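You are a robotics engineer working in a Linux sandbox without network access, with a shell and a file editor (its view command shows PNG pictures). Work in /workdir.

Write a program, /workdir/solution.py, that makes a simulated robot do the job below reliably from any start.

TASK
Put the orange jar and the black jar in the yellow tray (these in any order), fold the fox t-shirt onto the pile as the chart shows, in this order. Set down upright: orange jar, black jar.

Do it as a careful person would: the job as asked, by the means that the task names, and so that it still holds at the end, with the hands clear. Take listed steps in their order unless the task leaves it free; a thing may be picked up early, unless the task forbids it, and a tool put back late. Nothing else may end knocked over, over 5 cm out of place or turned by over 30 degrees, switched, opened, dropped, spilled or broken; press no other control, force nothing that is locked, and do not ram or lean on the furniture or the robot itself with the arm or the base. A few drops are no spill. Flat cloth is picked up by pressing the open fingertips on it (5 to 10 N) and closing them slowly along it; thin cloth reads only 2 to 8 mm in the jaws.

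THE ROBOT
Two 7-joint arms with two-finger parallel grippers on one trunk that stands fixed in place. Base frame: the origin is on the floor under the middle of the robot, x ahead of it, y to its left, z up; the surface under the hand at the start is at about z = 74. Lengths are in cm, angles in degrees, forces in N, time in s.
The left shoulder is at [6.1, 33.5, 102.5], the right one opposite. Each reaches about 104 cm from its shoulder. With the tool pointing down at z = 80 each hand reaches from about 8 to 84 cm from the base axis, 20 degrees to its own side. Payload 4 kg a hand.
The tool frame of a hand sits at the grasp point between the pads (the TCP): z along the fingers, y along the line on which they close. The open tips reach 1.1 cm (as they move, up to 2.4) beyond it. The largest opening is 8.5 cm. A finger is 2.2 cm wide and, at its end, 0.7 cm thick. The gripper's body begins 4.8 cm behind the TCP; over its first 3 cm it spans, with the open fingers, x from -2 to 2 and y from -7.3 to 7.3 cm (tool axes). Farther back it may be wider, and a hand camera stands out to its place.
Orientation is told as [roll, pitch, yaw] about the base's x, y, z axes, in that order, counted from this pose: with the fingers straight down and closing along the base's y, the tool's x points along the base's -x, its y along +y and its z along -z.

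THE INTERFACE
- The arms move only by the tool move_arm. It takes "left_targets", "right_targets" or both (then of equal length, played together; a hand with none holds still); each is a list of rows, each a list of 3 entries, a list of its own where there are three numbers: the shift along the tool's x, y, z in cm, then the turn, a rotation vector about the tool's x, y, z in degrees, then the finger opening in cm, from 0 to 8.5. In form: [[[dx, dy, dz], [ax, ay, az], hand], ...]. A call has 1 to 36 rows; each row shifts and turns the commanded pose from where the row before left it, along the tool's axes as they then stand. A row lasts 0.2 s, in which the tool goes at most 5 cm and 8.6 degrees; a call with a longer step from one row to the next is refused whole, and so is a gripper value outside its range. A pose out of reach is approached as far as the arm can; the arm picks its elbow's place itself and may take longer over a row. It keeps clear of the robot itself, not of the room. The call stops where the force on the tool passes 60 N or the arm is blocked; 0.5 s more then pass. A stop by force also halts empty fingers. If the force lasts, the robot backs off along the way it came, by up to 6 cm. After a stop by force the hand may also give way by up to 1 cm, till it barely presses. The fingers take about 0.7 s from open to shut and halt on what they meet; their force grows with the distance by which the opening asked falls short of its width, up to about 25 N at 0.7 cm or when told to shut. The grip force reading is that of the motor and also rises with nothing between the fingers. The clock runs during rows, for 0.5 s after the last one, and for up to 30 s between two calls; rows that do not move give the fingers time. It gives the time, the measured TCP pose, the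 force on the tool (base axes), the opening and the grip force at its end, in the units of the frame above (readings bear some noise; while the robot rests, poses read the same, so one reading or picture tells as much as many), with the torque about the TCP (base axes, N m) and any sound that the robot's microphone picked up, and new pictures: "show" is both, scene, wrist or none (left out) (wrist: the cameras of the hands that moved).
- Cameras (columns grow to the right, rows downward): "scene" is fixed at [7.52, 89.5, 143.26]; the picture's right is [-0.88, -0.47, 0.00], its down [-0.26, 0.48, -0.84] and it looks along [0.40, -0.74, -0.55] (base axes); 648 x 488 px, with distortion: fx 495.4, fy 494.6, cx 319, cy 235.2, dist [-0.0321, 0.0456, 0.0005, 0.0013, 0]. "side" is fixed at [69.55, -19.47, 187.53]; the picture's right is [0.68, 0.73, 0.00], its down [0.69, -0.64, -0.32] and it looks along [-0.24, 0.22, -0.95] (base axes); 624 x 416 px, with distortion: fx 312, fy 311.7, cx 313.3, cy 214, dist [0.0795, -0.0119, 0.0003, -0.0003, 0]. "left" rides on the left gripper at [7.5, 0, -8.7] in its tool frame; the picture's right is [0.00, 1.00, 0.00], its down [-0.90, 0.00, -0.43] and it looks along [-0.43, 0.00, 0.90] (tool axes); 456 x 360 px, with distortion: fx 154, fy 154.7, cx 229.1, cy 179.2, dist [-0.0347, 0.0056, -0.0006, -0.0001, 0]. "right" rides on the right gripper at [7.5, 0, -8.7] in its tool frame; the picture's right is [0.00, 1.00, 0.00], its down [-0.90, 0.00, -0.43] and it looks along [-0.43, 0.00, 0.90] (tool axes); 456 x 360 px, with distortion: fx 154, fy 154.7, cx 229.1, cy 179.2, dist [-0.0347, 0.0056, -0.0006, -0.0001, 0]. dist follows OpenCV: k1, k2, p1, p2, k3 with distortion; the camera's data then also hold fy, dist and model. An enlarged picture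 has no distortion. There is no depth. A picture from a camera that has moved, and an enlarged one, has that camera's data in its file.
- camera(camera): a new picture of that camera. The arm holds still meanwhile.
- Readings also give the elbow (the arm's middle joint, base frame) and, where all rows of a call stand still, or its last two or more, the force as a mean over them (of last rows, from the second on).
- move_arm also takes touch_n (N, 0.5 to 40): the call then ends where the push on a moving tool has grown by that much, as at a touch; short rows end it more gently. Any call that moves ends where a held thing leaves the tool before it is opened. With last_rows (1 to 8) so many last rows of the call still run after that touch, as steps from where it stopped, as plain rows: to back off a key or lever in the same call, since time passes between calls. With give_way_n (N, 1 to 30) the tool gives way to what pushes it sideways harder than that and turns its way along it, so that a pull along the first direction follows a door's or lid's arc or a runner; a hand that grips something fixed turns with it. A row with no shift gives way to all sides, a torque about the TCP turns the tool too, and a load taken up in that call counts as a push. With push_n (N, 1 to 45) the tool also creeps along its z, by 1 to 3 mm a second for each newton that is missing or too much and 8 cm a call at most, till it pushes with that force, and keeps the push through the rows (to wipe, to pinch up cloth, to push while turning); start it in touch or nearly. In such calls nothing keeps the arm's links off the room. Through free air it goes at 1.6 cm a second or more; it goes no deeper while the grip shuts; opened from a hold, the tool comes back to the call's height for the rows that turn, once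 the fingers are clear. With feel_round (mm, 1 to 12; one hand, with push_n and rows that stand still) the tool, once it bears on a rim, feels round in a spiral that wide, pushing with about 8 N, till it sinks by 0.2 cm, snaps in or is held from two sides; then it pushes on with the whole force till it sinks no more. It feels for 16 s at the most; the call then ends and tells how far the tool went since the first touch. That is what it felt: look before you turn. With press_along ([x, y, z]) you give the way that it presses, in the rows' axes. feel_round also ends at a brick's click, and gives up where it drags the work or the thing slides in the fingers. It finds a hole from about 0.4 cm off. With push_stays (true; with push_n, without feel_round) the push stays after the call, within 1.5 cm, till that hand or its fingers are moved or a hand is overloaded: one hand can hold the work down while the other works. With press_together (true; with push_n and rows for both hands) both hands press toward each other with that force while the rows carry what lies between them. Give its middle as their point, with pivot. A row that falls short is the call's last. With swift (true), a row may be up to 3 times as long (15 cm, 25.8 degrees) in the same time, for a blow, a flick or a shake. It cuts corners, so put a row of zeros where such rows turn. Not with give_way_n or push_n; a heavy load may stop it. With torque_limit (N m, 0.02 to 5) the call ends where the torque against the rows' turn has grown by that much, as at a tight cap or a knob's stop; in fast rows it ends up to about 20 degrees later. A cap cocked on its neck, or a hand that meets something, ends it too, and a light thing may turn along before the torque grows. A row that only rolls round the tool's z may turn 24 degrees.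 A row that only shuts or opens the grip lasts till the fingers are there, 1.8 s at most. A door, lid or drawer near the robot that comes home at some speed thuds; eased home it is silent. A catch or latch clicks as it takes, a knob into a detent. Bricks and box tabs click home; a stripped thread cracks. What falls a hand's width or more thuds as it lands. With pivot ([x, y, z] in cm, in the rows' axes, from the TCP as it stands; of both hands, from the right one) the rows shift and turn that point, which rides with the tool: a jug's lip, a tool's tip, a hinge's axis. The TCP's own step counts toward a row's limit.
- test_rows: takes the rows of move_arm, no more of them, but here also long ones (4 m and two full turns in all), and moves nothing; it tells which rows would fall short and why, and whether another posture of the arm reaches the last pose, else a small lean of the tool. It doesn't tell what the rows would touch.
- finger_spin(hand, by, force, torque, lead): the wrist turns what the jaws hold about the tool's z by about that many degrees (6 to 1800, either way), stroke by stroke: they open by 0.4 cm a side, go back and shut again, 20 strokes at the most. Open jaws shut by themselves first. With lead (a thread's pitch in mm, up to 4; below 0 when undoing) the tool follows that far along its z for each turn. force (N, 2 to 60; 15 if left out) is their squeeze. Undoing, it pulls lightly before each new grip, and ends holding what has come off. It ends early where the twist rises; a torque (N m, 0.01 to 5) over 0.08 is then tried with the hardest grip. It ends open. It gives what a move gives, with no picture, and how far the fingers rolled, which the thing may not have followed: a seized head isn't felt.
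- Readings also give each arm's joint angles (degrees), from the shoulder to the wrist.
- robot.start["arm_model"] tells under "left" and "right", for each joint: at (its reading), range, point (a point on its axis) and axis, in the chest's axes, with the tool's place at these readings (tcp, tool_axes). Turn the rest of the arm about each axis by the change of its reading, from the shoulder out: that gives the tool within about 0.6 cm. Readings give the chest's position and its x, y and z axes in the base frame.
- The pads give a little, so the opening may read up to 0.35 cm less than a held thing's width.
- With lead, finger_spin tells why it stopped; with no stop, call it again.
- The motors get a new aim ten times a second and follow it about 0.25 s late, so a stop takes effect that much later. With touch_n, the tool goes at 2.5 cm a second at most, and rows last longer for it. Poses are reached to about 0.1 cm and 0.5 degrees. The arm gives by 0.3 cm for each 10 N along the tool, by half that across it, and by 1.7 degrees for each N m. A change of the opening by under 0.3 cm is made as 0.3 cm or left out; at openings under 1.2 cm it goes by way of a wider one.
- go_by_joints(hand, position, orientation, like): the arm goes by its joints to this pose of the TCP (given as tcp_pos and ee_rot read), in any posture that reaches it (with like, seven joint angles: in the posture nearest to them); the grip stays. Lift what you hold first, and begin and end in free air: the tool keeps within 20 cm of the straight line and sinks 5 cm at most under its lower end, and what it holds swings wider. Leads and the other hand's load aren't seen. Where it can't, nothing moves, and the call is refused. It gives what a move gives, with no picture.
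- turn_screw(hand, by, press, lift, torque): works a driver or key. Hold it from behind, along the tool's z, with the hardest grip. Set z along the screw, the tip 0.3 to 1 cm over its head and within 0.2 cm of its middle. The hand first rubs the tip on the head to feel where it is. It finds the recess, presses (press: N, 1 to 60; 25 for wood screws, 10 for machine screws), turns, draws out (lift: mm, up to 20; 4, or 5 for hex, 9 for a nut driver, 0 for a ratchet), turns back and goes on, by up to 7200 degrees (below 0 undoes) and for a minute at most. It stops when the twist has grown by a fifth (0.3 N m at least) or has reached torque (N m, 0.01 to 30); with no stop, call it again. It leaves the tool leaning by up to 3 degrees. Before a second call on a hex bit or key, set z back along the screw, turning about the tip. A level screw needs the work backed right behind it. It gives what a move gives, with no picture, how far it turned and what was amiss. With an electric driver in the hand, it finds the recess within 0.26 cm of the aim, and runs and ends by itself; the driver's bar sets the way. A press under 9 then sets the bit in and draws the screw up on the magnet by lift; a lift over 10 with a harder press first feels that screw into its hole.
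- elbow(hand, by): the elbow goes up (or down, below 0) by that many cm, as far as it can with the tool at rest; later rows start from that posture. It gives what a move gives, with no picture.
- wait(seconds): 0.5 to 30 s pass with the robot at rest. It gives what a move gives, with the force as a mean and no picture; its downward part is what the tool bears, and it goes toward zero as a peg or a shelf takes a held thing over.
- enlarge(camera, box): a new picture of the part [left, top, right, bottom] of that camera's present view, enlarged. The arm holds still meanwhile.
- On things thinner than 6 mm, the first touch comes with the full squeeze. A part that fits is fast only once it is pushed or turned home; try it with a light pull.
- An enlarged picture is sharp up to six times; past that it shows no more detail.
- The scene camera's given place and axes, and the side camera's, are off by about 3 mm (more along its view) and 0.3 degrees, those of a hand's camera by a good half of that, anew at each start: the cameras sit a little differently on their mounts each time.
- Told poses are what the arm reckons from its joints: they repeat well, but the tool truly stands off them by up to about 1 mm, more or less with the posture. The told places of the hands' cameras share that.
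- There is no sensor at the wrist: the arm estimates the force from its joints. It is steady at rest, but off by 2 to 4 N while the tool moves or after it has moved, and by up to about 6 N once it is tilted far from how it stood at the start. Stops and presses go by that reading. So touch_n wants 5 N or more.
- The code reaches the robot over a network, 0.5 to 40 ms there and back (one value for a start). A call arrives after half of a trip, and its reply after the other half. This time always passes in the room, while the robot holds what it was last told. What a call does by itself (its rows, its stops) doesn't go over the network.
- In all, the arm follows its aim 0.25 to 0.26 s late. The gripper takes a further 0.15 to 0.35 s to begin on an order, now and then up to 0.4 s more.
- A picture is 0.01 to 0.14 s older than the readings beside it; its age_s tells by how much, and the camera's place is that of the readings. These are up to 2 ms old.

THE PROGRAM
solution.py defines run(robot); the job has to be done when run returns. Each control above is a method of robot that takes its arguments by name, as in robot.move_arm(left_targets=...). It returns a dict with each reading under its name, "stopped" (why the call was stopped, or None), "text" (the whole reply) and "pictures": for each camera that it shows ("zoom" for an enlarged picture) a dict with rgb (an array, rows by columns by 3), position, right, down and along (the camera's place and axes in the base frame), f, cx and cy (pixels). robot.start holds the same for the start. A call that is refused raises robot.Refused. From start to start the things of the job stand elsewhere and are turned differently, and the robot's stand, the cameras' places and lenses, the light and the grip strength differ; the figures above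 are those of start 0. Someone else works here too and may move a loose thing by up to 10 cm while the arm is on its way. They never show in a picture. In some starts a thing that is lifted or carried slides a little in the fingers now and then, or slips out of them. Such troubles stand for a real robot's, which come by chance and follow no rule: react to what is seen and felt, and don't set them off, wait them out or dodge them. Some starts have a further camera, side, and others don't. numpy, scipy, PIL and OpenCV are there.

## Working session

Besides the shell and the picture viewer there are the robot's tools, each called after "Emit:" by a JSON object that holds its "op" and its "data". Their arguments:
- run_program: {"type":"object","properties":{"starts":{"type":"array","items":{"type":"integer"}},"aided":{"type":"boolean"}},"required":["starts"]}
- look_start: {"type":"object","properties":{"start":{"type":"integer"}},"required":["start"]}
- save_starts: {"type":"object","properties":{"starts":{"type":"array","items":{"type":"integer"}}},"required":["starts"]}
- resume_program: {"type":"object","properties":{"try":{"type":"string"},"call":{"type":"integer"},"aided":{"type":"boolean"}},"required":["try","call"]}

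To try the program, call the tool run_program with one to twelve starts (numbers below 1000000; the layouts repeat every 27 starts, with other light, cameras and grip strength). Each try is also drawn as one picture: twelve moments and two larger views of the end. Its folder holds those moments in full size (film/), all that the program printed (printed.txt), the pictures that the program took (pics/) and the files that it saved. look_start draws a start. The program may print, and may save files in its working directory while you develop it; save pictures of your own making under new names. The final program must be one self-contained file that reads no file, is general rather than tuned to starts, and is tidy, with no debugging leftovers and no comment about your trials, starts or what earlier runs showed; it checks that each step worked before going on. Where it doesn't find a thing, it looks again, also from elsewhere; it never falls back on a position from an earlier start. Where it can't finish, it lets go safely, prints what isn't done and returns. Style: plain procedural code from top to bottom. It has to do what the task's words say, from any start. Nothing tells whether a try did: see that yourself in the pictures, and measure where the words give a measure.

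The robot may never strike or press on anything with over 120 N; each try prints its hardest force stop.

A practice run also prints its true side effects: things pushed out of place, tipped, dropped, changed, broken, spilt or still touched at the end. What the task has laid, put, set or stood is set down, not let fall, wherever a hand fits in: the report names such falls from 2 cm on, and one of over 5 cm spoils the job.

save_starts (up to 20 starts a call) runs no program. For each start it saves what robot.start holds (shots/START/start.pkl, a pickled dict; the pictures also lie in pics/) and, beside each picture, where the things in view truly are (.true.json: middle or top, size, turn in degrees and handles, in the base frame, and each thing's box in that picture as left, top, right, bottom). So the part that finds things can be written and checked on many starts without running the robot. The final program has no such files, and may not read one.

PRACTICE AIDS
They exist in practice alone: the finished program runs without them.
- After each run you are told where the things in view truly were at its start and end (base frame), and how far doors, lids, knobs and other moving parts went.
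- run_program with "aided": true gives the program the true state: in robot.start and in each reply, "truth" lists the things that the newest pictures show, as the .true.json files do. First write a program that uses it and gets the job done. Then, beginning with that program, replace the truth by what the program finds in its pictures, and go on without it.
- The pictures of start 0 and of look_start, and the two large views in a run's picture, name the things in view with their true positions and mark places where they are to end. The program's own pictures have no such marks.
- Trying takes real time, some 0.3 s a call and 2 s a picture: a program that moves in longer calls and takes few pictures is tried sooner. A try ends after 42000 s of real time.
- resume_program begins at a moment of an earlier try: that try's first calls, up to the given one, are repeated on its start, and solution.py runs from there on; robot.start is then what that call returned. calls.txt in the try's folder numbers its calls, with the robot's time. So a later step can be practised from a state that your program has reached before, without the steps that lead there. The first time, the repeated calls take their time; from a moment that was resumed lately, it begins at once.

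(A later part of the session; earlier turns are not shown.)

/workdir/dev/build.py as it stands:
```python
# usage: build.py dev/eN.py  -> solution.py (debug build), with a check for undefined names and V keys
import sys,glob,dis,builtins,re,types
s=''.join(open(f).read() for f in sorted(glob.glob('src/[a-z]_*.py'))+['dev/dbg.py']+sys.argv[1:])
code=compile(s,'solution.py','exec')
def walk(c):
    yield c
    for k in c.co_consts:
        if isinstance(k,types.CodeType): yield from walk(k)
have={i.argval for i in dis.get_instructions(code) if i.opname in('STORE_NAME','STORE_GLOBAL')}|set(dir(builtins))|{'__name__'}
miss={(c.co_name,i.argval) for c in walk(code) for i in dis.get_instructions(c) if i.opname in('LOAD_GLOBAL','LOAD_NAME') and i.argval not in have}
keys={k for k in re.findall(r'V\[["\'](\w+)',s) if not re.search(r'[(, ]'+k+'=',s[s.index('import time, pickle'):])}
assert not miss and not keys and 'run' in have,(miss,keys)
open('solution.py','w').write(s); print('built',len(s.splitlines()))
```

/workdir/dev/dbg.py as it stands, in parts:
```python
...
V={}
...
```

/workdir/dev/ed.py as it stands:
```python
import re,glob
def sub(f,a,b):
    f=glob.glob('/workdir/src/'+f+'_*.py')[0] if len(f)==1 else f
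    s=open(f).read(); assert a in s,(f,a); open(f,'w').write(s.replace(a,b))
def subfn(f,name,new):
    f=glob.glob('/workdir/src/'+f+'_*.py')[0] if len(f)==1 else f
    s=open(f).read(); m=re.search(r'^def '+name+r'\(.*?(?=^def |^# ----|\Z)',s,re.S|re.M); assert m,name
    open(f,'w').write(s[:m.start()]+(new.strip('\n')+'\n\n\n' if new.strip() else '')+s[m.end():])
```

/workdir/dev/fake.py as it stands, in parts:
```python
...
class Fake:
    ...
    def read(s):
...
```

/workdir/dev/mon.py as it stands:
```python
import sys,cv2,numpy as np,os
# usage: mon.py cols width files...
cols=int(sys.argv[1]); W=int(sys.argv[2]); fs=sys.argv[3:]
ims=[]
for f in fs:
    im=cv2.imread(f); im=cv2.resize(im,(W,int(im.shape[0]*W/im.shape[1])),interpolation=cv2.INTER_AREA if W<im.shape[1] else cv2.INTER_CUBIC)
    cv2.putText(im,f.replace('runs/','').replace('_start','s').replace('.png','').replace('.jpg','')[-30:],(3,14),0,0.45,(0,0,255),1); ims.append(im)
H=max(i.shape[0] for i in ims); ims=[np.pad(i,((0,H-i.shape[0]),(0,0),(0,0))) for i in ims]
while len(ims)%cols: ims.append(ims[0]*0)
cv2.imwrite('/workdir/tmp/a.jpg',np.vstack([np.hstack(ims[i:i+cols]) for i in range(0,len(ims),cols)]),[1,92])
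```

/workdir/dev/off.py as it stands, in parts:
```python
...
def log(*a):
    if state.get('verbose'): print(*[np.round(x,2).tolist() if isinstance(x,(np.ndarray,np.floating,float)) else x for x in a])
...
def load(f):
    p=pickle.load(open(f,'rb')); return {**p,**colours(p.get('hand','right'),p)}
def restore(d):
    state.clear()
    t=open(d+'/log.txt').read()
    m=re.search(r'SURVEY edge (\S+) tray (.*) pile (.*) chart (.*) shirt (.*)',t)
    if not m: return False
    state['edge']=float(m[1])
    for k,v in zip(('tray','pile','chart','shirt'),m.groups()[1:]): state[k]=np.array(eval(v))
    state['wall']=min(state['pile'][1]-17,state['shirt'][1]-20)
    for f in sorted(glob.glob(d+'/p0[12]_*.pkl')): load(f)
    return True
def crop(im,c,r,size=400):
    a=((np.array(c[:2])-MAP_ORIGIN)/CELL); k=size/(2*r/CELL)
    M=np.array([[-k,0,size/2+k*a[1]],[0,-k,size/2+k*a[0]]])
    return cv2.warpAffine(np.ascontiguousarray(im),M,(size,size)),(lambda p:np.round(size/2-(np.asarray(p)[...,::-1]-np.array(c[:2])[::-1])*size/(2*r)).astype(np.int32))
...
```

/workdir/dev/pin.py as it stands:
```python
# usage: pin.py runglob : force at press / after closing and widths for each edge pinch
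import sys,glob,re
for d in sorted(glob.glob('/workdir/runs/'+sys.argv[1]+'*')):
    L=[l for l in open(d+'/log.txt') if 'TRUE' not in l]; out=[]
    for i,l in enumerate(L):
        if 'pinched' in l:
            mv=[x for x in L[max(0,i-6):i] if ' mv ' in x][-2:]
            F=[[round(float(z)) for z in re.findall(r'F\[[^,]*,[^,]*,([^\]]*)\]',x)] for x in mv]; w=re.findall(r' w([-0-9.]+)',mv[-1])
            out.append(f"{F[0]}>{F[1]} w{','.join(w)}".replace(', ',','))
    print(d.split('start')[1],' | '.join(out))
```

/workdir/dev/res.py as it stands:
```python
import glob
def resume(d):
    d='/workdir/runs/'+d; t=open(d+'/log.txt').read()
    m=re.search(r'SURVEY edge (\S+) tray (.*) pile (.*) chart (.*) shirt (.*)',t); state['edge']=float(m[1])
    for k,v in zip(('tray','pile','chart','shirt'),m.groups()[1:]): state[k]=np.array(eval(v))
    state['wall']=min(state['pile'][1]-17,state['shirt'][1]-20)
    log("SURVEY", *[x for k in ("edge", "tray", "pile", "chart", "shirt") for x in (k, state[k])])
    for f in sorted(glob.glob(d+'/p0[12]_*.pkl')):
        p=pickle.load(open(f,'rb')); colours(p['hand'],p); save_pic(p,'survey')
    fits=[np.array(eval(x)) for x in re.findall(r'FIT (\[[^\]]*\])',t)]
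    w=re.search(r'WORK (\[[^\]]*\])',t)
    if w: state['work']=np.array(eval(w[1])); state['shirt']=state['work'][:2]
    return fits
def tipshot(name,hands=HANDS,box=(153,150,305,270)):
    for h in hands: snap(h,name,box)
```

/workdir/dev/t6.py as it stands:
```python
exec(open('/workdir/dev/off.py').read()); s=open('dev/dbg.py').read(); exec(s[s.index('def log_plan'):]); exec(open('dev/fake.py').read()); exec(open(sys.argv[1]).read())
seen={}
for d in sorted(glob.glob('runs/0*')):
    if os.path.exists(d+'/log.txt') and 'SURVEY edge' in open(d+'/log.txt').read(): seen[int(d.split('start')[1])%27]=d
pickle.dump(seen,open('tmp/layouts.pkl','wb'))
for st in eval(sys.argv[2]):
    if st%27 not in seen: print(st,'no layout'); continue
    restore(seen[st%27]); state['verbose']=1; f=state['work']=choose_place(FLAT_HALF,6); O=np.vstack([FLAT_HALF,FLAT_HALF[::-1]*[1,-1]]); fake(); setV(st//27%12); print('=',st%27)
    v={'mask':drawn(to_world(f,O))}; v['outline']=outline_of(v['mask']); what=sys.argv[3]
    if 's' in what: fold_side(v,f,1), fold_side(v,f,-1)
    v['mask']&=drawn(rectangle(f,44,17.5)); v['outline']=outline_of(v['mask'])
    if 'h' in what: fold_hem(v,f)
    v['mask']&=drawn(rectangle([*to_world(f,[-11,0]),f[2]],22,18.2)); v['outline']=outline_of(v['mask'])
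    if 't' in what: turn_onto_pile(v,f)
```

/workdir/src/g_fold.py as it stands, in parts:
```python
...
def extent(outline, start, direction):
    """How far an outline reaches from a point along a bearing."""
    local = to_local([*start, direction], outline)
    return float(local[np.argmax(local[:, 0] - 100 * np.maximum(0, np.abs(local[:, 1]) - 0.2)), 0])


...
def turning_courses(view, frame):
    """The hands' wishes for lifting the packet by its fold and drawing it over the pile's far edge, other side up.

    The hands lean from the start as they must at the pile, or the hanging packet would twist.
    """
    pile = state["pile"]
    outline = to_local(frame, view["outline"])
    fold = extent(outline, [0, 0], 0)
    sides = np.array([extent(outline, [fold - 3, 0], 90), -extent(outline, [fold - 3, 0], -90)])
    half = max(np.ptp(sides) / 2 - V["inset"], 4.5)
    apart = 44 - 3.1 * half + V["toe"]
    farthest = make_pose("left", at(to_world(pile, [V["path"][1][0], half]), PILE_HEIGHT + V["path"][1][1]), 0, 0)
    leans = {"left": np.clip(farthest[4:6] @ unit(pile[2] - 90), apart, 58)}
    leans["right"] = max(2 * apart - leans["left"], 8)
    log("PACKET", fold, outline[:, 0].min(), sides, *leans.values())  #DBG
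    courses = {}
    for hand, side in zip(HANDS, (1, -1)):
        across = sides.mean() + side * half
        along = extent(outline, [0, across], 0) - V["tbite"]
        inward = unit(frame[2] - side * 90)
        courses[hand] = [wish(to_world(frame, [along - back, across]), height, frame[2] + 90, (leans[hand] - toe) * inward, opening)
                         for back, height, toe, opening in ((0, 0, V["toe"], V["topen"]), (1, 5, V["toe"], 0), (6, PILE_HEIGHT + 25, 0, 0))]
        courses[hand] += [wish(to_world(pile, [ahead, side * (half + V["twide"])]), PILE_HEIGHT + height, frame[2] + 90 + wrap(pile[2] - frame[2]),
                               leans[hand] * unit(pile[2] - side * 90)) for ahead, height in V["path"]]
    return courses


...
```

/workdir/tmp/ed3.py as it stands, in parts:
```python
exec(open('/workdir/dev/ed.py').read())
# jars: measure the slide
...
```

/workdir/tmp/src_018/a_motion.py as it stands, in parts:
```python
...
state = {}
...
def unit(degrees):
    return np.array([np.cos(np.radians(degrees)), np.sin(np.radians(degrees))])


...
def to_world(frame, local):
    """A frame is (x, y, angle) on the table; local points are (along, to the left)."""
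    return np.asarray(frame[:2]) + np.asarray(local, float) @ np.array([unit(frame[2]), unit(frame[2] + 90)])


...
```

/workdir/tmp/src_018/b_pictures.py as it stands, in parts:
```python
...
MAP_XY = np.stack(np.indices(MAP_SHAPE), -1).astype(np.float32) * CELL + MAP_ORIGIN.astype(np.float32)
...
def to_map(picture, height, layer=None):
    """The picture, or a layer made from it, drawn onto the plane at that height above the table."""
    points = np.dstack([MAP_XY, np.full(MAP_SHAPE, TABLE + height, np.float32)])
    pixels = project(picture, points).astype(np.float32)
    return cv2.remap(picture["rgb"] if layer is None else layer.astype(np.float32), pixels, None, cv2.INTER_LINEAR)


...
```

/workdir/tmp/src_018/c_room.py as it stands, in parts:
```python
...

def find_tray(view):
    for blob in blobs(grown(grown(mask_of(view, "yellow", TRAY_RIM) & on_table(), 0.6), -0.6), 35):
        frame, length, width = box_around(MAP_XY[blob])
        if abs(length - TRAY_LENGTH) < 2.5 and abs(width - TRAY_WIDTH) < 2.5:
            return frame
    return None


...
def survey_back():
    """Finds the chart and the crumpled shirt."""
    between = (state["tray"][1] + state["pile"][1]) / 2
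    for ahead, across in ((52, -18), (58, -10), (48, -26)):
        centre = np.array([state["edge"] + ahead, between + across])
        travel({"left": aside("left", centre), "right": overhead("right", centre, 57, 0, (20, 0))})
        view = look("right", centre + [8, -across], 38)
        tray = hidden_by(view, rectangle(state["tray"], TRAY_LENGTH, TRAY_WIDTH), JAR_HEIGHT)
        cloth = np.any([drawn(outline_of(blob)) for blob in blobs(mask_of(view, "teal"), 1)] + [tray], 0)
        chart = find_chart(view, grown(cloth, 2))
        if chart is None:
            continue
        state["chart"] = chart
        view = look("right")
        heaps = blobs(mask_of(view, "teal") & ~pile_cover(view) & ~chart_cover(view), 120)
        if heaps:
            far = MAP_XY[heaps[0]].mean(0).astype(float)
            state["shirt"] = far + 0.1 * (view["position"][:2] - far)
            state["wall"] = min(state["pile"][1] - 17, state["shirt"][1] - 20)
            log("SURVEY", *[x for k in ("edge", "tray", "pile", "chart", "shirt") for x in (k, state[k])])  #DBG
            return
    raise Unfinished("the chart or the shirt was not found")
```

View /workdir/tmp/a.jpg

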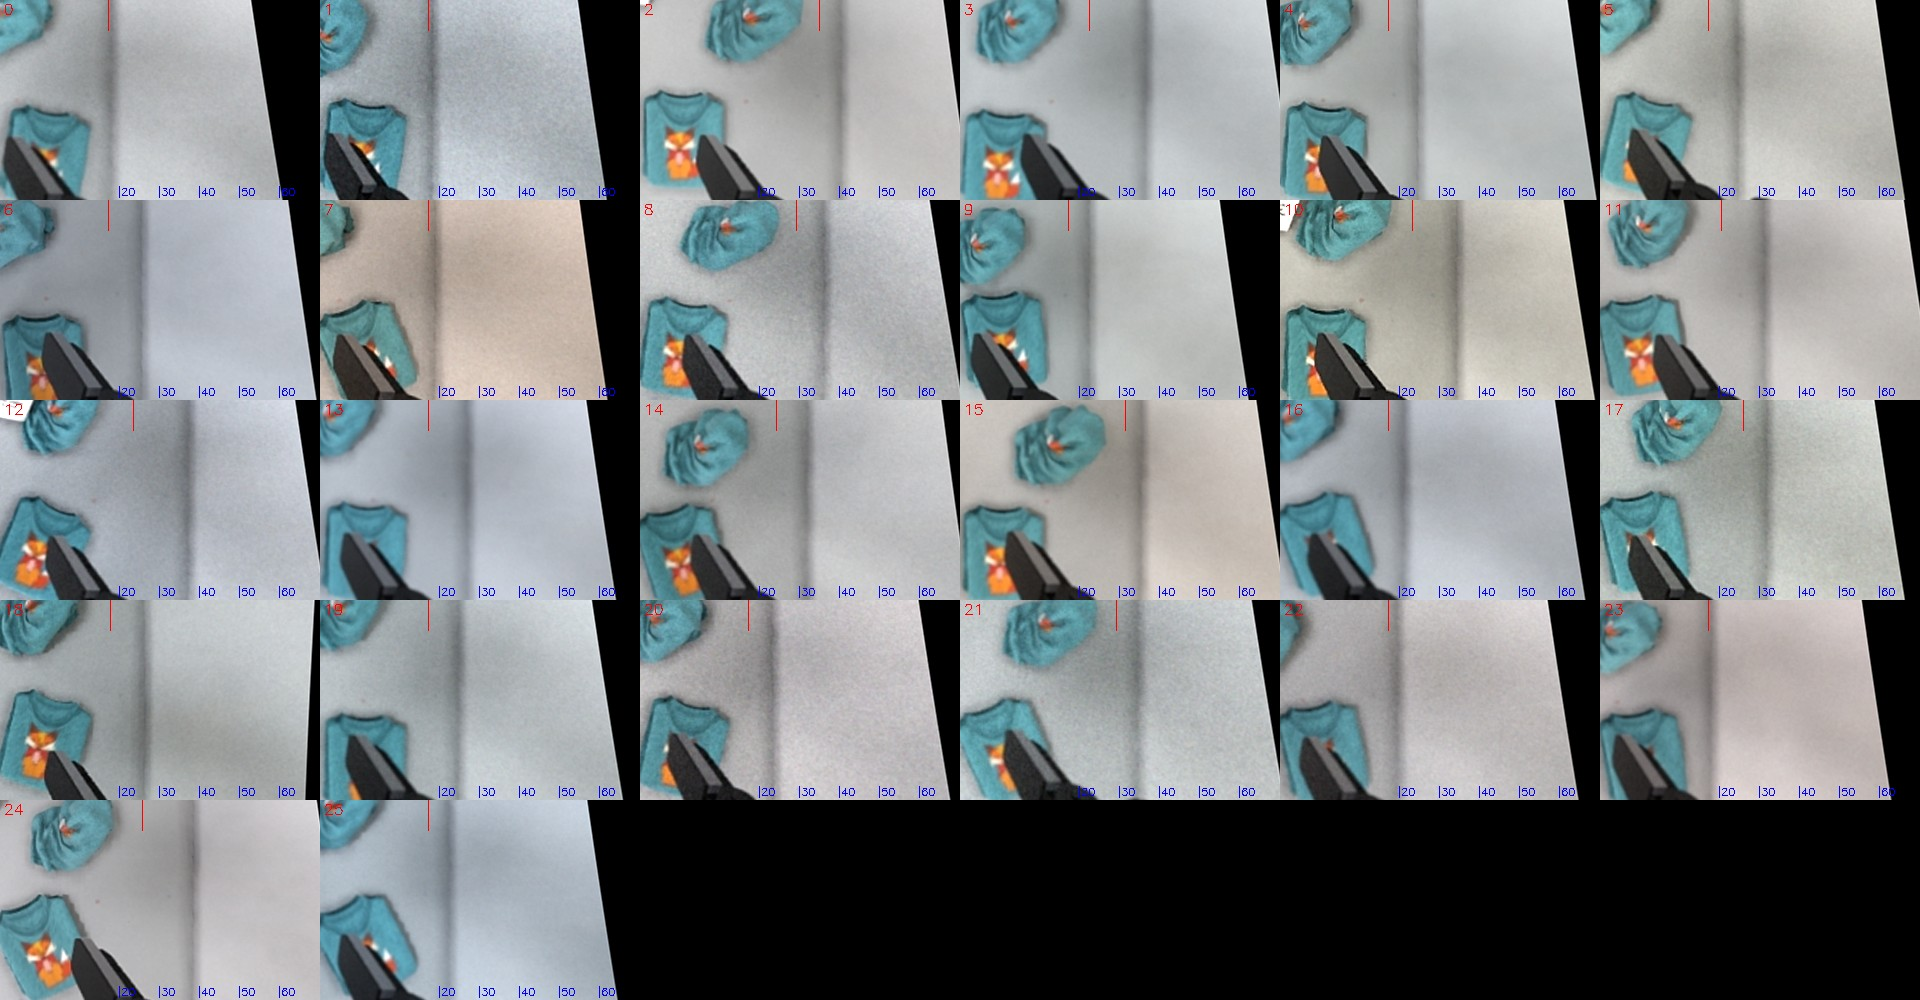

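```bash
cd /workdir && cat > tmp/edit.py <<'E'
exec(open('dev/ed.py').read())
sub('c','def find_tray(view):','''def find_wall(view):
    """The y of the wall beyond the pile, from the dark line along its foot; close by the pile if none shows."""
    rows = np.abs(MAP_XY[:, 0, 0] - state["edge"] - 42) < 22
    profile = ndimage.gaussian_filter1d(np.percentile(to_map(view, 0, view["light"])[rows], 65, axis=0), 2)
    beyond = state["pile"][1] - MAP_XY[0, :, 1]
    dips = (ndimage.grey_closing(profile, 25) - profile) * (beyond > 14) * (beyond < 50)
    return float(MAP_XY[0, np.argmax(dips), 1] + 0.5 if dips.max() > 0.03 else state["pile"][1] - 17)


def find_tray(view):''')
sub('c','''min(state["pile"][1] - 17, state["shirt"][1] - 20)''','''find_wall(view)
            log("WALL", state["wall"])  #DBG''')
sub('g','''    leans = {"left": np.clip(farthest[4:6] @ unit(pile[2] - 90), apart, 58)}
    leans["right"] = max(2 * apart - leans["left"], 8)
''','''    room = to_world(pile, [[V["path"][1][0], -half], [-10, -half]])[:, 1].min() - state["wall"]
    leans = {"right": np.clip(1.8 * (room - 8.5), 0, apart)}
    leans["left"] = np.clip(max(farthest[4:6] @ unit(pile[2] - 90), 2 * apart - leans["right"]), apart, 58)
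''')
sub('dev/off.py',"""    for f in sorted(glob.glob(d+'/p0[12]_*.pkl')): load(f)
""","""    for f in sorted(glob.glob(d+'/p0[12]_*.pkl')): load(f)
    m=re.search(r'WALL (\\S+)',t); f=sorted(glob.glob(d+'/p*survey_back.pkl'))
    if m: state['wall']=float(m[1])
    elif f and os.environ.get('WALL'): state['wall']=find_wall(load(f[-1]))
""")
sub('dev/res.py',"""    log("SURVEY",""","""    m=re.search(r'WALL (\\S+)',t)
    if m: state['wall']=float(m[1])
    log("SURVEY",""")
E
python3 tmp/edit.py; cat > dev/t10.py <<'E'
exec(open('/workdir/dev/off.py').read()); os.environ['WALL']='1'; R={}
for d in sorted(glob.glob('runs/01[3-8]*')+glob.glob('runs/009*')):
    if glob.glob(d+'/p*survey_back.pkl') and restore(d): R.setdefault(int(d.split('start')[1])%27,[]).append(round(state['pile'][1]-state['wall']))
print(sorted(R.items()))
E
python3 dev/t10.py; python3 dev/build.py dev/e13.py; sed -i "s/and 'SURVEY edge' in/and glob.glob(d+'\/p*survey_back.pkl') and 'SURVEY edge' in/" dev/t6.py
WALL=1 python3 dev/t6.py dev/e13.py "[27*(72+k)+l for k,l in enumerate([7,15,2,13,3,25,5,12,0,8,24,16])]" t | grep -v pinched | tr '\n' ' ' | sed 's/= /\n/g; s/PACKET[^]]*]//g'; python3 -c "print([27*(72+k)+l for k,l in enumerate([7,15,2,13,3,25,5,12,0,8,24,16])])"
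```

```text
[(0, [17, 17, 17, 16, 17]), (1, [17]), (2, [39, 39, 39, 39]), (3, [36]), (4, [24, 23]), (5, [23]), (6, [24, 23, 24, 24, 24]), (7, [18, 17, 18]), (8, [35, 35]), (9, [22, 21]), (10, [33, 33]), (11, [30]), (12, [36, 36, 36, 36]), (13, [26, 26]), (14, [31]), (15, [34]), (16, [20]), (17, [31, 31]), (19, [24, 23, 23, 24]), (20, [23, 23, 23, 23, 22]), (21, [33]), (22, [18]), (23, [17]), (24, [37, 37, 37, 37, 37]), (25, [21]), (26, [19, 20])]
built 1373

7  0.0 48.76 PLAN 3.84 gaps [6, 6, 6, 7, 7, 7, 6, 6, 6] l [46,23,-99,-8,-48]>[28,-42,-68,20,-45] tr[0,0,0,0] r [44,9,-98,0,0]>[34,-55,-61,-16,-14] tr[0,0,0,0] 
15  35.44 37.5 PLAN 0.57 gaps [6, 6, 11, 11, 11, 11, 11, 11, 11] l [46,13,-90,0,-26]>[31,-26,-90,0,-38] tr[0,0,0,0] r [46,-1,-90,0,24]>[31,-42,-90,0,35] tr[0,0,0,0] 
2  41.11 41.11 PLAN 1.04 gaps [6, 6, 8, 9, 9, 9, 9, 9, 9] l [46,9,-91,-1,-31]>[34,-28,-91,0,-41] tr[0,0,0,0] r [46,-3,-91,1,31]>[34,-41,-91,0,41] tr[0,0,0,0] 
13  21.32 37.54 PLAN 1.34 gaps [6, 6, 6, 6, 6, 6, 6, 6, 6] l [45,7,-90,0,-39]>[31,-31,-93,-1,-39] tr[0,0,0,0] r [45,-5,-90,0,23]>[30,-42,-93,1,22] tr[0,0,0,0] 
3  34.56 37.64 PLAN 1.06 gaps [6, 6, 12, 12, 12, 12, 12, 12, 12] l [46,6,-87,1,-26]>[30,-29,-94,-2,-38] tr[0,0,0,0] r [46,-9,-87,-1,23]>[29,-45,-94,3,34] tr[0,0,0,0] 
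25  4.36 44.37 PLAN 0.98 gaps [6, 6, 6, 6, 6, 6, 6, 6, 6] l [46,23,-94,-3,-44]>[29,-34,-62,21,-39] tr[0,0,0,0] r [45,8,-94,0,4]>[36,-47,-60,-8,-2] tr[0,0,0,0] 
5  9.7 48.53 PLAN 4.4 gaps [6, 6, 6, 7, 6, 6, 6, 6, 6] l [46,15,-91,-1,-50]>[34,-31,-105,-10,-49] tr[0,0,0,0] r [46,3,-91,0,11]>[31,-43,-105,1,11] tr[0,0,0,0] 
12  28.08 54.11 PLAN 5.55 gaps [6, 6, 8, 8, 9, 9, 9, 9, 9] l [51,15,-92,-2,-43]>[39,-22,-114,-19,-51] tr[0,0,0,0] r [50,3,-92,1,17]>[35,-34,-114,7,28] tr[0,0,0,0] 
0  0.0 48.94 PLAN 6.41 gaps [6, 6, 6, 6, 6, 6, 6, 6, 6] l [45,1,92,0,-47]>[31,-37,81,-6,-49] tr[0,0,0,0] r [45,-13,90,0,2]>[29,-51,81,0,0] tr[1,0,0,0] 
8  32.17 40.15 PLAN 0.79 gaps [6, 6, 11, 12, 12, 12, 12, 12, 12] l [51,28,90,0,-28]>[38,-9,80,-7,-40] tr[0,0,0,0] r [51,14,90,0,20]>[36,-24,80,3,32] tr[0,0,0,0] 
24  36.18 46.08 PLAN 1.03 gaps [6, 6, 8, 9, 9, 9, 9, 6, 6] l [41,-1,-98,-5,-35]>[26,-40,-64,18,-43] tr[0,0,0,0] r [39,-13,-98,4,25]>[31,-51,-64,-16,33] tr[0,0,0,0] 
16  6.53 52.33 PLAN 1.33 gaps [6, 6, 6, 6, 6, 6, 6, 6, 6] l [47,7,-90,0,-54]>[31,-40,-71,20,-50] tr[0,0,0,0] r [47,-5,-90,0,8]>[36,-51,-68,-11,1] tr[0,0,0,0] [1951, 1986, 2000, 2038, 2055, 2104, 2111, 2145, 2160, 2195, 2238, 2257]
```

```bash
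cd /workdir && python3 dev/build.py dev/e13.py
```

```text
built 1373
```

Emit:
{"op": "run_program", "data": {"starts": [1951,1986,2000,2038,2055,2104,2111,2145,2160,2195,2238,2257], "aided": true}}

```text
start 1951: the program ran to its end; ended at 228 s after 133 calls; force stops 0; side effects: none; picture: runs/020_start1951/film.png
truly, at the start (base frame, cm): orange jar middle [33.8, 47.5, 76.6], turned -97.0 degrees; jar tray top [58.1, 43.6, 74.4], turned -67.0 degrees; black jar middle [38.3, 37.1, 76.6], turned -104.0 degrees; fox t-shirt middle [68.8, -32.5, 77.6], its own corners (two of the hem, then the upper outer ends) [[61.4, -29.7, 74.2], [68.6, -31.2, 74.2], [70.0, -42.8, 74.1], [66.6, -22.8, 74.1]], the middle of its top edge [76.1, -36.5, 74.5], 20% lying open; yellow tray middle [58.1, 43.6, 75.2], turned -67.0 degrees
truly, at the end (base frame, cm): orange jar middle [56.9, 46.5, 77.0], turned 170.0 degrees; jar tray top [58.1, 43.6, 74.4], turned -67.0 degrees; black jar middle [59.7, 39.4, 77.0], turned 14.0 degrees; fox t-shirt middle [37.6, -47.2, 79.5], its own corners (two of the hem, then the upper outer ends) [[46.2, -39.3, 78.6], [49.5, -50.3, 79.6], [37.5, -49.4, 78.6], [40.2, -45.1, 79.5]], the middle of its top edge [48.2, -43.7, 78.3], 27% lying open; folded shirt middle [40.4, -46.0, 77.1], turned -68.0 degrees; folded shirt middle [41.2, -45.2, 75.0], turned -70.0 degrees; yellow tray middle [58.1, 43.6, 75.2], turned -67.0 degrees; folding chart middle [80.6, -1.2, 87.3], turned -98.0 degrees

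start 1986: the program ran to its end; ended at 229 s after 133 calls; force stops 0; side effects: none; picture: runs/020_start1986/film.png
truly, at the start (base frame, cm): orange jar middle [34.6, 39.9, 76.6], turned -103.0 degrees; jar tray top [57.6, 38.3, 74.4], turned -109.0 degrees; black jar middle [37.0, 33.2, 76.6], turned -98.0 degrees; fox t-shirt middle [66.4, -47.2, 77.6], its own corners (two of the hem, then the upper outer ends) [[58.5, -47.8, 74.2], [65.6, -46.1, 74.2], [71.9, -55.9, 74.1], [60.2, -39.4, 74.1]], the middle of its top edge [74.7, -47.7, 74.5], 20% lying open; yellow tray middle [57.6, 38.3, 75.2], turned -109.0 degrees; folded shirt middle [39.8, -33.9, 77.1], turned -91.0 degrees; folded shirt middle [40.8, -33.7, 75.0], turned -93.0 degrees
truly, at the end (base frame, cm): orange jar middle [56.3, 35.3, 77.0], turned -45.0 degrees; jar tray top [57.6, 38.3, 74.4], turned -109.0 degrees; black jar middle [59.2, 41.8, 77.0], turned -167.0 degrees; fox t-shirt middle [37.2, -33.7, 79.9], its own corners (two of the hem, then the upper outer ends) [[44.1, -29.3, 78.5], [43.5, -37.3, 78.7], [39.4, -38.4, 80.4], [39.6, -30.5, 80.7]], the middle of its top edge [50.0, -33.4, 78.3], 27% lying open; folded shirt middle [39.8, -33.9, 77.1], turned -91.0 degrees; folded shirt middle [40.8, -33.7, 75.0], turned -93.0 degrees; yellow tray middle [57.6, 38.3, 75.2], turned -109.0 degrees

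start 2000: the program ran to its end; ended at 225 s after 134 calls; force stops 0; side effects: none; picture: runs/020_start2000/film.png
truly, at the start (base frame, cm): orange jar middle [34.7, 37.3, 76.6], turned -104.0 degrees; jar tray top [53.1, 33.2, 74.4], turned -66.0 degrees; black jar middle [37.5, 25.4, 76.6], turned -68.0 degrees; fox t-shirt middle [71.6, -51.2, 77.6], its own corners (two of the hem, then the upper outer ends) [[63.8, -50.1, 74.2], [71.1, -50.0, 74.2], [75.0, -61.0, 74.1], [67.3, -42.2, 74.1]], the middle of its top edge [79.6, -53.5, 74.5], 19% lying open; folded shirt middle [43.5, -34.3, 77.1], turned -91.0 degrees; folded shirt middle [44.5, -34.1, 75.0], turned -94.0 degrees; yellow tray middle [53.1, 33.2, 75.2], turned -66.0 degrees
truly, at the end (base frame, cm): orange jar middle [51.8, 36.6, 77.0], turned -177.0 degrees; jar tray top [53.1, 33.2, 74.4], turned -66.0 degrees; black jar middle [55.1, 29.2, 77.0], turned 61.0 degrees; fox t-shirt middle [40.4, -32.8, 78.7], its own corners (two of the hem, then the upper outer ends) [[48.6, -25.2, 78.6], [49.9, -41.3, 78.4], [39.4, -47.6, 74.1], [43.0, -28.2, 79.9]], the middle of its top edge [52.7, -32.4, 78.3], 35% lying open; folded shirt middle [43.5, -34.3, 77.1], turned -91.0 degrees; folded shirt middle [44.5, -34.1, 75.0], turned -94.0 degrees; yellow tray middle [53.1, 33.2, 75.2], turned -66.0 degrees

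start 2038: the program ran to its end; ended at 219 s after 131 calls; force stops 0; side effects: none; picture: runs/020_start2038/film.png
truly, at the start (base frame, cm): orange jar middle [34.4, 46.4, 76.6], turned -99.0 degrees; jar tray top [53.4, 46.4, 74.4], turned -70.0 degrees; black jar middle [41.0, 38.5, 76.6], turned -73.0 degrees; fox t-shirt middle [73.1, -31.0, 77.6], its own corners (two of the hem, then the upper outer ends) [[65.2, -32.0, 74.2], [72.2, -30.0, 74.2], [79.0, -39.6, 74.1], [66.5, -23.5, 74.1]], the middle of its top edge [81.4, -31.2, 74.5], 19% lying open; yellow tray middle [53.4, 46.4, 75.2], turned -70.0 degrees; folded shirt middle [40.2, -37.5, 77.1], turned -94.0 degrees; folding chart middle [83.5, 5.3, 87.3], turned -73.0 degrees; folded shirt middle [41.2, -37.6, 75.0], turned -96.0 degrees
truly, at the end (base frame, cm): orange jar middle [52.3, 49.9, 77.0], turned 167.0 degrees; jar tray top [53.4, 46.4, 74.4], turned -70.0 degrees; black jar middle [54.9, 42.7, 77.0], turned 28.0 degrees; fox t-shirt middle [37.4, -36.7, 79.5], its own corners (two of the hem, then the upper outer ends) [[45.5, -27.0, 75.9], [46.4, -39.9, 78.9], [40.4, -42.0, 79.2], [38.7, -35.6, 79.9]], the middle of its top edge [49.3, -37.3, 78.5], 29% lying open; folded shirt middle [40.2, -37.5, 77.1], turned -94.0 degrees; folded shirt middle [41.2, -37.6, 75.0], turned -96.0 degrees; yellow tray middle [53.4, 46.4, 75.2], turned -70.0 degrees; folding chart middle [83.5, 5.3, 87.3], turned -73.0 degrees

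start 2055: the program ran to its end; ended at 302 s after 180 calls; force stops 0; side effects: none; picture: runs/020_start2055/film.png
truly, at the start (base frame, cm): orange jar middle [34.2, 33.7, 76.6], turned -88.0 degrees; jar tray top [53.2, 26.6, 74.4], turned -117.0 degrees; black jar middle [39.2, 27.5, 76.6], turned -74.0 degrees; fox t-shirt middle [71.6, -41.9, 77.6], its own corners (two of the hem, then the upper outer ends) [[63.7, -42.0, 74.2], [70.9, -40.8, 74.2], [76.4, -51.1, 74.1], [66.0, -33.6, 74.1]], the middle of its top edge [79.9, -43.0, 74.5], 19% lying open; yellow tray middle [53.2, 26.6, 75.2], turned -117.0 degrees; folded shirt middle [38.6, -37.8, 77.1], turned -95.0 degrees; folded shirt middle [39.6, -38.0, 75.0], turned -98.0 degrees
truly, at the end (base frame, cm): orange jar middle [51.5, 23.8, 77.0], turned -26.0 degrees; jar tray top [53.1, 26.8, 74.4], turned -118.0 degrees; black jar middle [55.1, 30.2, 77.0], turned -93.0 degrees; fox t-shirt middle [36.2, -37.9, 79.5], its own corners (two of the hem, then the upper outer ends) [[46.7, -33.5, 79.0], [43.3, -41.7, 79.4], [39.4, -43.4, 79.7], [37.2, -35.6, 78.9]], the middle of its top edge [48.0, -37.9, 78.3], 28% lying open; folded shirt middle [38.6, -37.8, 77.1], turned -95.0 degrees; yellow tray middle [53.1, 26.8, 75.2], turned -118.0 degrees; folded shirt middle [39.6, -38.0, 75.0], turned -98.0 degrees

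start 2104: the program ran to its end; ended at 219 s after 134 calls; force stops 0; side effects: none; picture: runs/020_start2104/film.png
truly, at the start (base frame, cm): orange jar middle [34.9, 51.2, 76.6], turned -95.0 degrees; jar tray top [58.5, 48.2, 74.4], turned -74.0 degrees; black jar middle [38.7, 39.6, 76.6], turned -67.0 degrees; fox t-shirt middle [74.7, -31.1, 77.6], its own corners (two of the hem, then the upper outer ends) [[66.8, -31.5, 74.2], [73.9, -30.0, 74.2], [80.0, -40.0, 74.1], [68.7, -23.1, 74.1]], the middle of its top edge [83.0, -31.8, 74.5], 20% lying open; yellow tray middle [58.5, 48.2, 75.2], turned -74.0 degrees; folded shirt middle [41.4, -37.1, 77.1], turned -63.0 degrees; folded shirt middle [42.1, -36.6, 75.0], turned -65.0 degrees
truly, at the end (base frame, cm): orange jar middle [57.7, 51.7, 77.0], turned 159.0 degrees; jar tray top [58.5, 48.2, 74.4], turned -74.0 degrees; black jar middle [59.5, 45.1, 77.0], turned 27.0 degrees; fox t-shirt middle [40.1, -38.7, 79.5], its own corners (two of the hem, then the upper outer ends) [[43.7, -27.3, 79.0], [49.7, -37.0, 78.8], [44.1, -42.0, 79.3], [40.2, -37.4, 79.4]], the middle of its top edge [51.6, -35.3, 78.3], 30% lying open; folded shirt middle [41.4, -37.1, 77.1], turned -63.0 degrees; folded shirt middle [42.1, -36.6, 75.0], turned -65.0 degrees; folding chart middle [82.3, 1.9, 87.3], turned -99.0 degrees; yellow tray middle [58.5, 48.2, 75.2], turned -74.0 degrees

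start 2111: the program ran to its end; ended at 237 s after 144 calls; force stops 0; side effects: none; picture: runs/020_start2111/film.png
truly, at the start (base frame, cm): orange jar middle [34.5, 45.2, 76.6], turned -75.0 degrees; jar tray top [53.8, 42.6, 74.4], turned -118.0 degrees; black jar middle [41.2, 39.1, 76.6], turned -97.0 degrees; fox t-shirt middle [73.2, -32.7, 77.6], its own corners (two of the hem, then the upper outer ends) [[65.4, -31.3, 74.2], [72.7, -31.5, 74.2], [76.3, -42.6, 74.1], [69.2, -23.6, 74.1]], the middle of its top edge [81.1, -35.3, 74.5], 19% lying open; yellow tray middle [53.8, 42.6, 75.2], turned -118.0 degrees; folded shirt middle [41.9, -39.8, 77.1], turned -106.0 degrees; folded shirt middle [42.8, -39.7, 75.0], turned -108.0 degrees
truly, at the end (base frame, cm): orange jar middle [52.1, 39.5, 77.0], turned -36.0 degrees; jar tray top [53.8, 42.6, 74.4], turned -119.0 degrees; black jar middle [55.9, 45.9, 77.0], turned 144.0 degrees; fox t-shirt middle [39.4, -38.4, 79.5], its own corners (two of the hem, then the upper outer ends) [[50.1, -35.8, 78.7], [48.5, -42.3, 79.2], [39.2, -40.8, 79.5], [40.6, -36.9, 80.0]], the middle of its top edge [50.3, -41.1, 78.6], 27% lying open; folded shirt middle [41.8, -39.8, 77.1], turned -106.0 degrees; folded shirt middle [42.8, -39.7, 75.0], turned -108.0 degrees; yellow tray middle [53.8, 42.6, 75.2], turned -119.0 degrees; folding chart middle [83.9, 0.4, 87.3], turned -102.0 degrees

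start 2145: the program ran to its end; ended at 222 s after 133 calls; force stops 0; side effects: none; picture: runs/020_start2145/film.png
truly, at the start (base frame, cm): orange jar middle [38.1, 40.3, 76.6], turned -88.0 degrees; jar tray top [60.2, 38.0, 74.4], turned -86.0 degrees; black jar middle [44.8, 31.8, 76.6], turned -106.0 degrees; fox t-shirt middle [79.7, -36.5, 77.6], its own corners (two of the hem, then the upper outer ends) [[72.1, -38.5, 74.2], [78.8, -35.6, 74.2], [86.7, -44.1, 74.1], [72.2, -29.9, 74.1]], the middle of its top edge [88.0, -35.5, 74.5], 19% lying open; yellow tray middle [60.2, 38.0, 75.2], turned -86.0 degrees; folded shirt middle [45.8, -31.6, 77.1], turned -114.0 degrees; folded shirt middle [46.8, -31.2, 75.0], turned -117.0 degrees
truly, at the end (base frame, cm): orange jar middle [60.1, 41.6, 77.0], turned 175.0 degrees; jar tray top [60.2, 38.0, 74.4], turned -86.0 degrees; black jar middle [60.5, 34.5, 77.0], turned -6.0 degrees; fox t-shirt middle [44.0, -30.9, 79.7], its own corners (two of the hem, then the upper outer ends) [[53.3, -30.7, 78.9], [50.1, -35.9, 79.3], [44.7, -35.6, 80.4], [46.0, -30.2, 80.0]], the middle of its top edge [54.4, -35.7, 78.6], 27% lying open; folded shirt middle [45.8, -31.6, 77.1], turned -114.0 degrees; folded shirt middle [46.8, -31.2, 75.0], turned -117.0 degrees; yellow tray middle [60.2, 38.0, 75.2], turned -86.0 degrees

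start 2160: the program ran to its end; ended at 231 s after 135 calls; force stops 0; side effects: none; picture: runs/020_start2160/film.png
truly, at the start (base frame, cm): orange jar middle [36.1, 47.5, 76.6], turned -116.0 degrees; jar tray top [55.8, 47.4, 74.4], turned -103.0 degrees; black jar middle [40.8, 39.0, 76.6], turned -88.0 degrees; fox t-shirt middle [71.7, -37.6, 77.6], its own corners (two of the hem, then the upper outer ends) [[64.4, -34.6, 74.2], [71.5, -36.3, 74.2], [72.7, -47.9, 74.1], [69.7, -27.8, 74.1]], the middle of its top edge [78.9, -41.8, 74.5], 19% lying open; yellow tray middle [55.8, 47.4, 75.2], turned -103.0 degrees; folding chart middle [82.6, -3.2, 87.3], turned -83.0 degrees
truly, at the end (base frame, cm): orange jar middle [55.0, 43.8, 77.0], turned -64.0 degrees; jar tray top [55.8, 47.4, 74.4], turned -103.0 degrees; black jar middle [57.0, 51.5, 77.0], turned 179.0 degrees; fox t-shirt middle [35.8, -45.7, 79.7], its own corners (two of the hem, then the upper outer ends) [[44.2, -42.9, 78.6], [40.6, -49.9, 79.6], [37.1, -47.9, 78.9], [38.1, -42.6, 80.0]], the middle of its top edge [47.7, -47.7, 78.3], 29% lying open; folded shirt middle [39.0, -46.4, 77.1], turned -100.0 degrees; folded shirt middle [40.0, -46.7, 75.0], turned -102.0 degrees; yellow tray middle [55.8, 47.4, 75.2], turned -103.0 degrees; folding chart middle [82.6, -3.2, 87.3], turned -83.0 degrees

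start 2195: the program ran to its end; ended at 207 s after 131 calls; force stops 0; side effects: none; picture: runs/020_start2195/film.png
truly, at the start (base frame, cm): orange jar middle [41.2, 57.2, 76.6], turned -80.0 degrees; jar tray top [57.6, 55.0, 74.4], turned -71.0 degrees; black jar middle [43.7, 48.6, 76.6], turned -93.0 degrees; fox t-shirt middle [73.7, -29.8, 77.6], its own corners (two of the hem, then the upper outer ends) [[66.3, -27.0, 74.2], [73.5, -28.5, 74.2], [74.9, -40.1, 74.1], [71.5, -20.1, 74.1]], the middle of its top edge [81.0, -33.8, 74.5], 20% lying open; folded shirt middle [46.2, -18.1, 77.1], turned -100.0 degrees; yellow tray middle [57.6, 55.0, 75.2], turned -71.0 degrees; folded shirt middle [47.1, -18.3, 75.0], turned -103.0 degrees
truly, at the end (base frame, cm): orange jar middle [56.5, 58.3, 77.0], turned 172.0 degrees; jar tray top [57.6, 55.0, 74.4], turned -71.0 degrees; black jar middle [58.7, 51.5, 77.0], turned -45.0 degrees; fox t-shirt middle [43.6, -18.0, 79.8], its own corners (two of the hem, then the upper outer ends) [[51.7, -15.0, 79.3], [49.3, -22.7, 78.8], [47.8, -24.4, 79.3], [46.3, -16.4, 79.9]], the middle of its top edge [55.2, -20.8, 78.4], 28% lying open; folded shirt middle [46.1, -18.1, 77.1], turned -100.0 degrees; folded shirt middle [47.1, -18.3, 75.0], turned -103.0 degrees

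start 2238: the program ran to its end; ended at 284 s after 166 calls; force stops 0; side effects: none; picture: runs/020_start2238/film.png
truly, at the start (base frame, cm): orange jar middle [29.0, 33.0, 76.6], turned -98.0 degrees; jar tray top [51.7, 18.7, 74.4], turned -99.0 degrees; black jar middle [32.1, 25.2, 76.6], turned -82.0 degrees; fox t-shirt middle [64.8, -49.0, 77.6], its own corners (two of the hem, then the upper outer ends) [[56.9, -49.4, 74.2], [64.0, -47.9, 74.2], [70.0, -57.9, 74.1], [58.8, -41.0, 74.1]], the middle of its top edge [73.1, -49.7, 74.5], 20% lying open; yellow tray middle [51.7, 18.7, 75.2], turned -99.0 degrees; folded shirt middle [37.0, -41.7, 77.1], turned -65.0 degrees; folded shirt middle [37.7, -41.1, 75.0], turned -67.0 degrees; folding chart middle [79.7, -9.3, 87.3], turned -98.0 degrees
truly, at the end (base frame, cm): orange jar middle [52.3, 22.1, 77.0], turned 165.0 degrees; jar tray top [51.8, 18.8, 74.4], turned -98.0 degrees; black jar middle [51.2, 14.7, 77.0], turned 21.0 degrees; fox t-shirt middle [34.9, -42.5, 79.7], its own corners (two of the hem, then the upper outer ends) [[42.0, -35.6, 78.9], [44.5, -42.7, 78.7], [38.9, -44.8, 79.8], [35.5, -40.8, 80.3]], the middle of its top edge [44.9, -37.8, 78.3], 26% lying open; yellow tray middle [51.8, 18.8, 75.2], turned -98.0 degrees; folded shirt middle [37.0, -41.7, 77.1], turned -65.0 degrees; folded shirt middle [37.7, -41.1, 75.0], turned -67.0 degrees; folding chart middle [79.7, -9.3, 87.3], turned -98.0 degrees

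start 2257: the program ran to its end; ended at 228 s after 131 calls; force stops 0; side effects: none; picture: runs/020_start2257/film.png
truly, at the start (base frame, cm): orange jar middle [33.7, 48.6, 76.6], turned -66.0 degrees; jar tray top [53.6, 38.0, 74.4], turned -63.0 degrees; black jar middle [37.5, 35.0, 76.6], turned -81.0 degrees; fox t-shirt middle [71.5, -37.0, 77.6], its own corners (two of the hem, then the upper outer ends) [[63.7, -35.6, 74.2], [71.0, -35.8, 74.2], [74.6, -46.9, 74.1], [67.6, -27.8, 74.1]], the middle of its top edge [79.4, -39.6, 74.5], 20% lying open; yellow tray middle [53.6, 38.0, 75.2], turned -63.0 degrees; folded shirt middle [42.6, -43.5, 77.1], turned -71.0 degrees; folded shirt middle [43.5, -42.5, 75.0], turned -74.0 degrees
truly, at the end (base frame, cm): orange jar middle [52.0, 41.2, 77.0], turned -158.0 degrees; jar tray top [53.6, 38.0, 74.4], turned -63.0 degrees; black jar middle [55.2, 34.2, 77.0], turned 33.0 degrees; fox t-shirt middle [39.8, -44.4, 79.6], its own corners (two of the hem, then the upper outer ends) [[44.0, -35.6, 78.5], [47.4, -46.1, 78.9], [46.4, -46.6, 79.1], [41.1, -43.4, 79.3]], the middle of its top edge [52.0, -40.8, 78.4], 30% lying open; folded shirt middle [42.6, -43.5, 77.1], turned -71.0 degrees; folded shirt middle [43.5, -42.5, 75.0], turned -74.0 degrees; yellow tray middle [53.6, 38.0, 75.2], turned -63.0 degrees
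```

```bash
cd /workdir; mkdir -p tmp/src_020 && cp src/*.py dev/e13.py tmp/src_020/; python3 dev/pin.py 020; python3 dev/stage.py 020 hang "[1,3,5]" 28 300 9 0.75 && cp tmp/a.jpg tmp/b.jpg; python3 dev/mon.py 4 480 runs/020*/p*end_scene.jpg; cp tmp/a.jpg tmp/c.jpg; python3 dev/st.py 020 pile 4
```

```text
1951 [3,10]>[4,13] w0.22,0.33 | [6,12]>[8,13] w0.3,0.18 | [4,6]>[6,4] w0.41,0.18 | [15,14]>[16,14] w0.55,0.67
1986 [5,10]>[4,10] w0.21,0.23 | [4,13]>[5,16] w0.21,0.29 | [7,2]>[9,4] w0.16,0.23 | [16,13]>[17,12] w0.65,0.52
2000 [6,12]>[7,14] w0.4,0.27 | [4,4]>[4,7] w0.21,0.21 | [15,11]>[14,13] w0.67,0.36
2038 [4,13]>[3,16] w0.25,0.33 | [2,12]>[6,9] w0.25,0.25 | [10,5]>[9,5] w0.25,0.25 | [15,14]>[17,16] w0.53,0.6
2055 [4,10]>[2,13] w0.2,0.33 | [6,13]>[3,14] w0.4,0.29 | [7,4]>[8,5] w0.29,0.2 | [15,11]>[17,12] w0.73,0.68
2104 [5,10]>[4,12] w0.4,0.25 | [4,10]>[4,13] w0.47,0.4 | [7,8]>[8,8] w0.35,0.33 | [13,13]>[14,13] w0.6,0.85
2111 [4,11]>[5,12] w0.29,0.23 | [5,14]>[6,17] w0.36,0.36 | [5,6]>[6,6] w0.49,0.4 | [15,13]>[14,14] w0.68,0.68
2145 [5,11]>[4,11] w0.32,0.27 | [5,8]>[4,11] w0.36,0.32 | [4,6]>[5,7] w0.41,0.44 | [11,12]>[15,14] w0.77,0.77
2160 [1,10]>[3,11] w0.23,0.27 | [4,12]>[5,8] w0.3,0.23 | [7,4]>[6,5] w0.23,0.42 | [12,15]>[12,16] w0.72,1.41
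2195 [3,7]>[4,6] w0.23,0.2 | [7,6]>[6,7] w0.23,0.29 | [6,4]>[6,7] w0.17,0.2 | [11,11]>[12,14] w0.49,0.61
2238 [9,13]>[8,17] w0.25,0.29 | [8,8]>[7,6] w0.25,0.29 | [5,4]>[6,7] w0.25,0.29 | [13,14]>[12,21] w0.65,0.65
2257 [4,10]>[4,11] w0.24,0.24 | [5,10]>[7,13] w0.24,0.41 | [6,5]>[6,5] w0.44,0.31 | [13,13]>[14,12] w0.54,0.65
```

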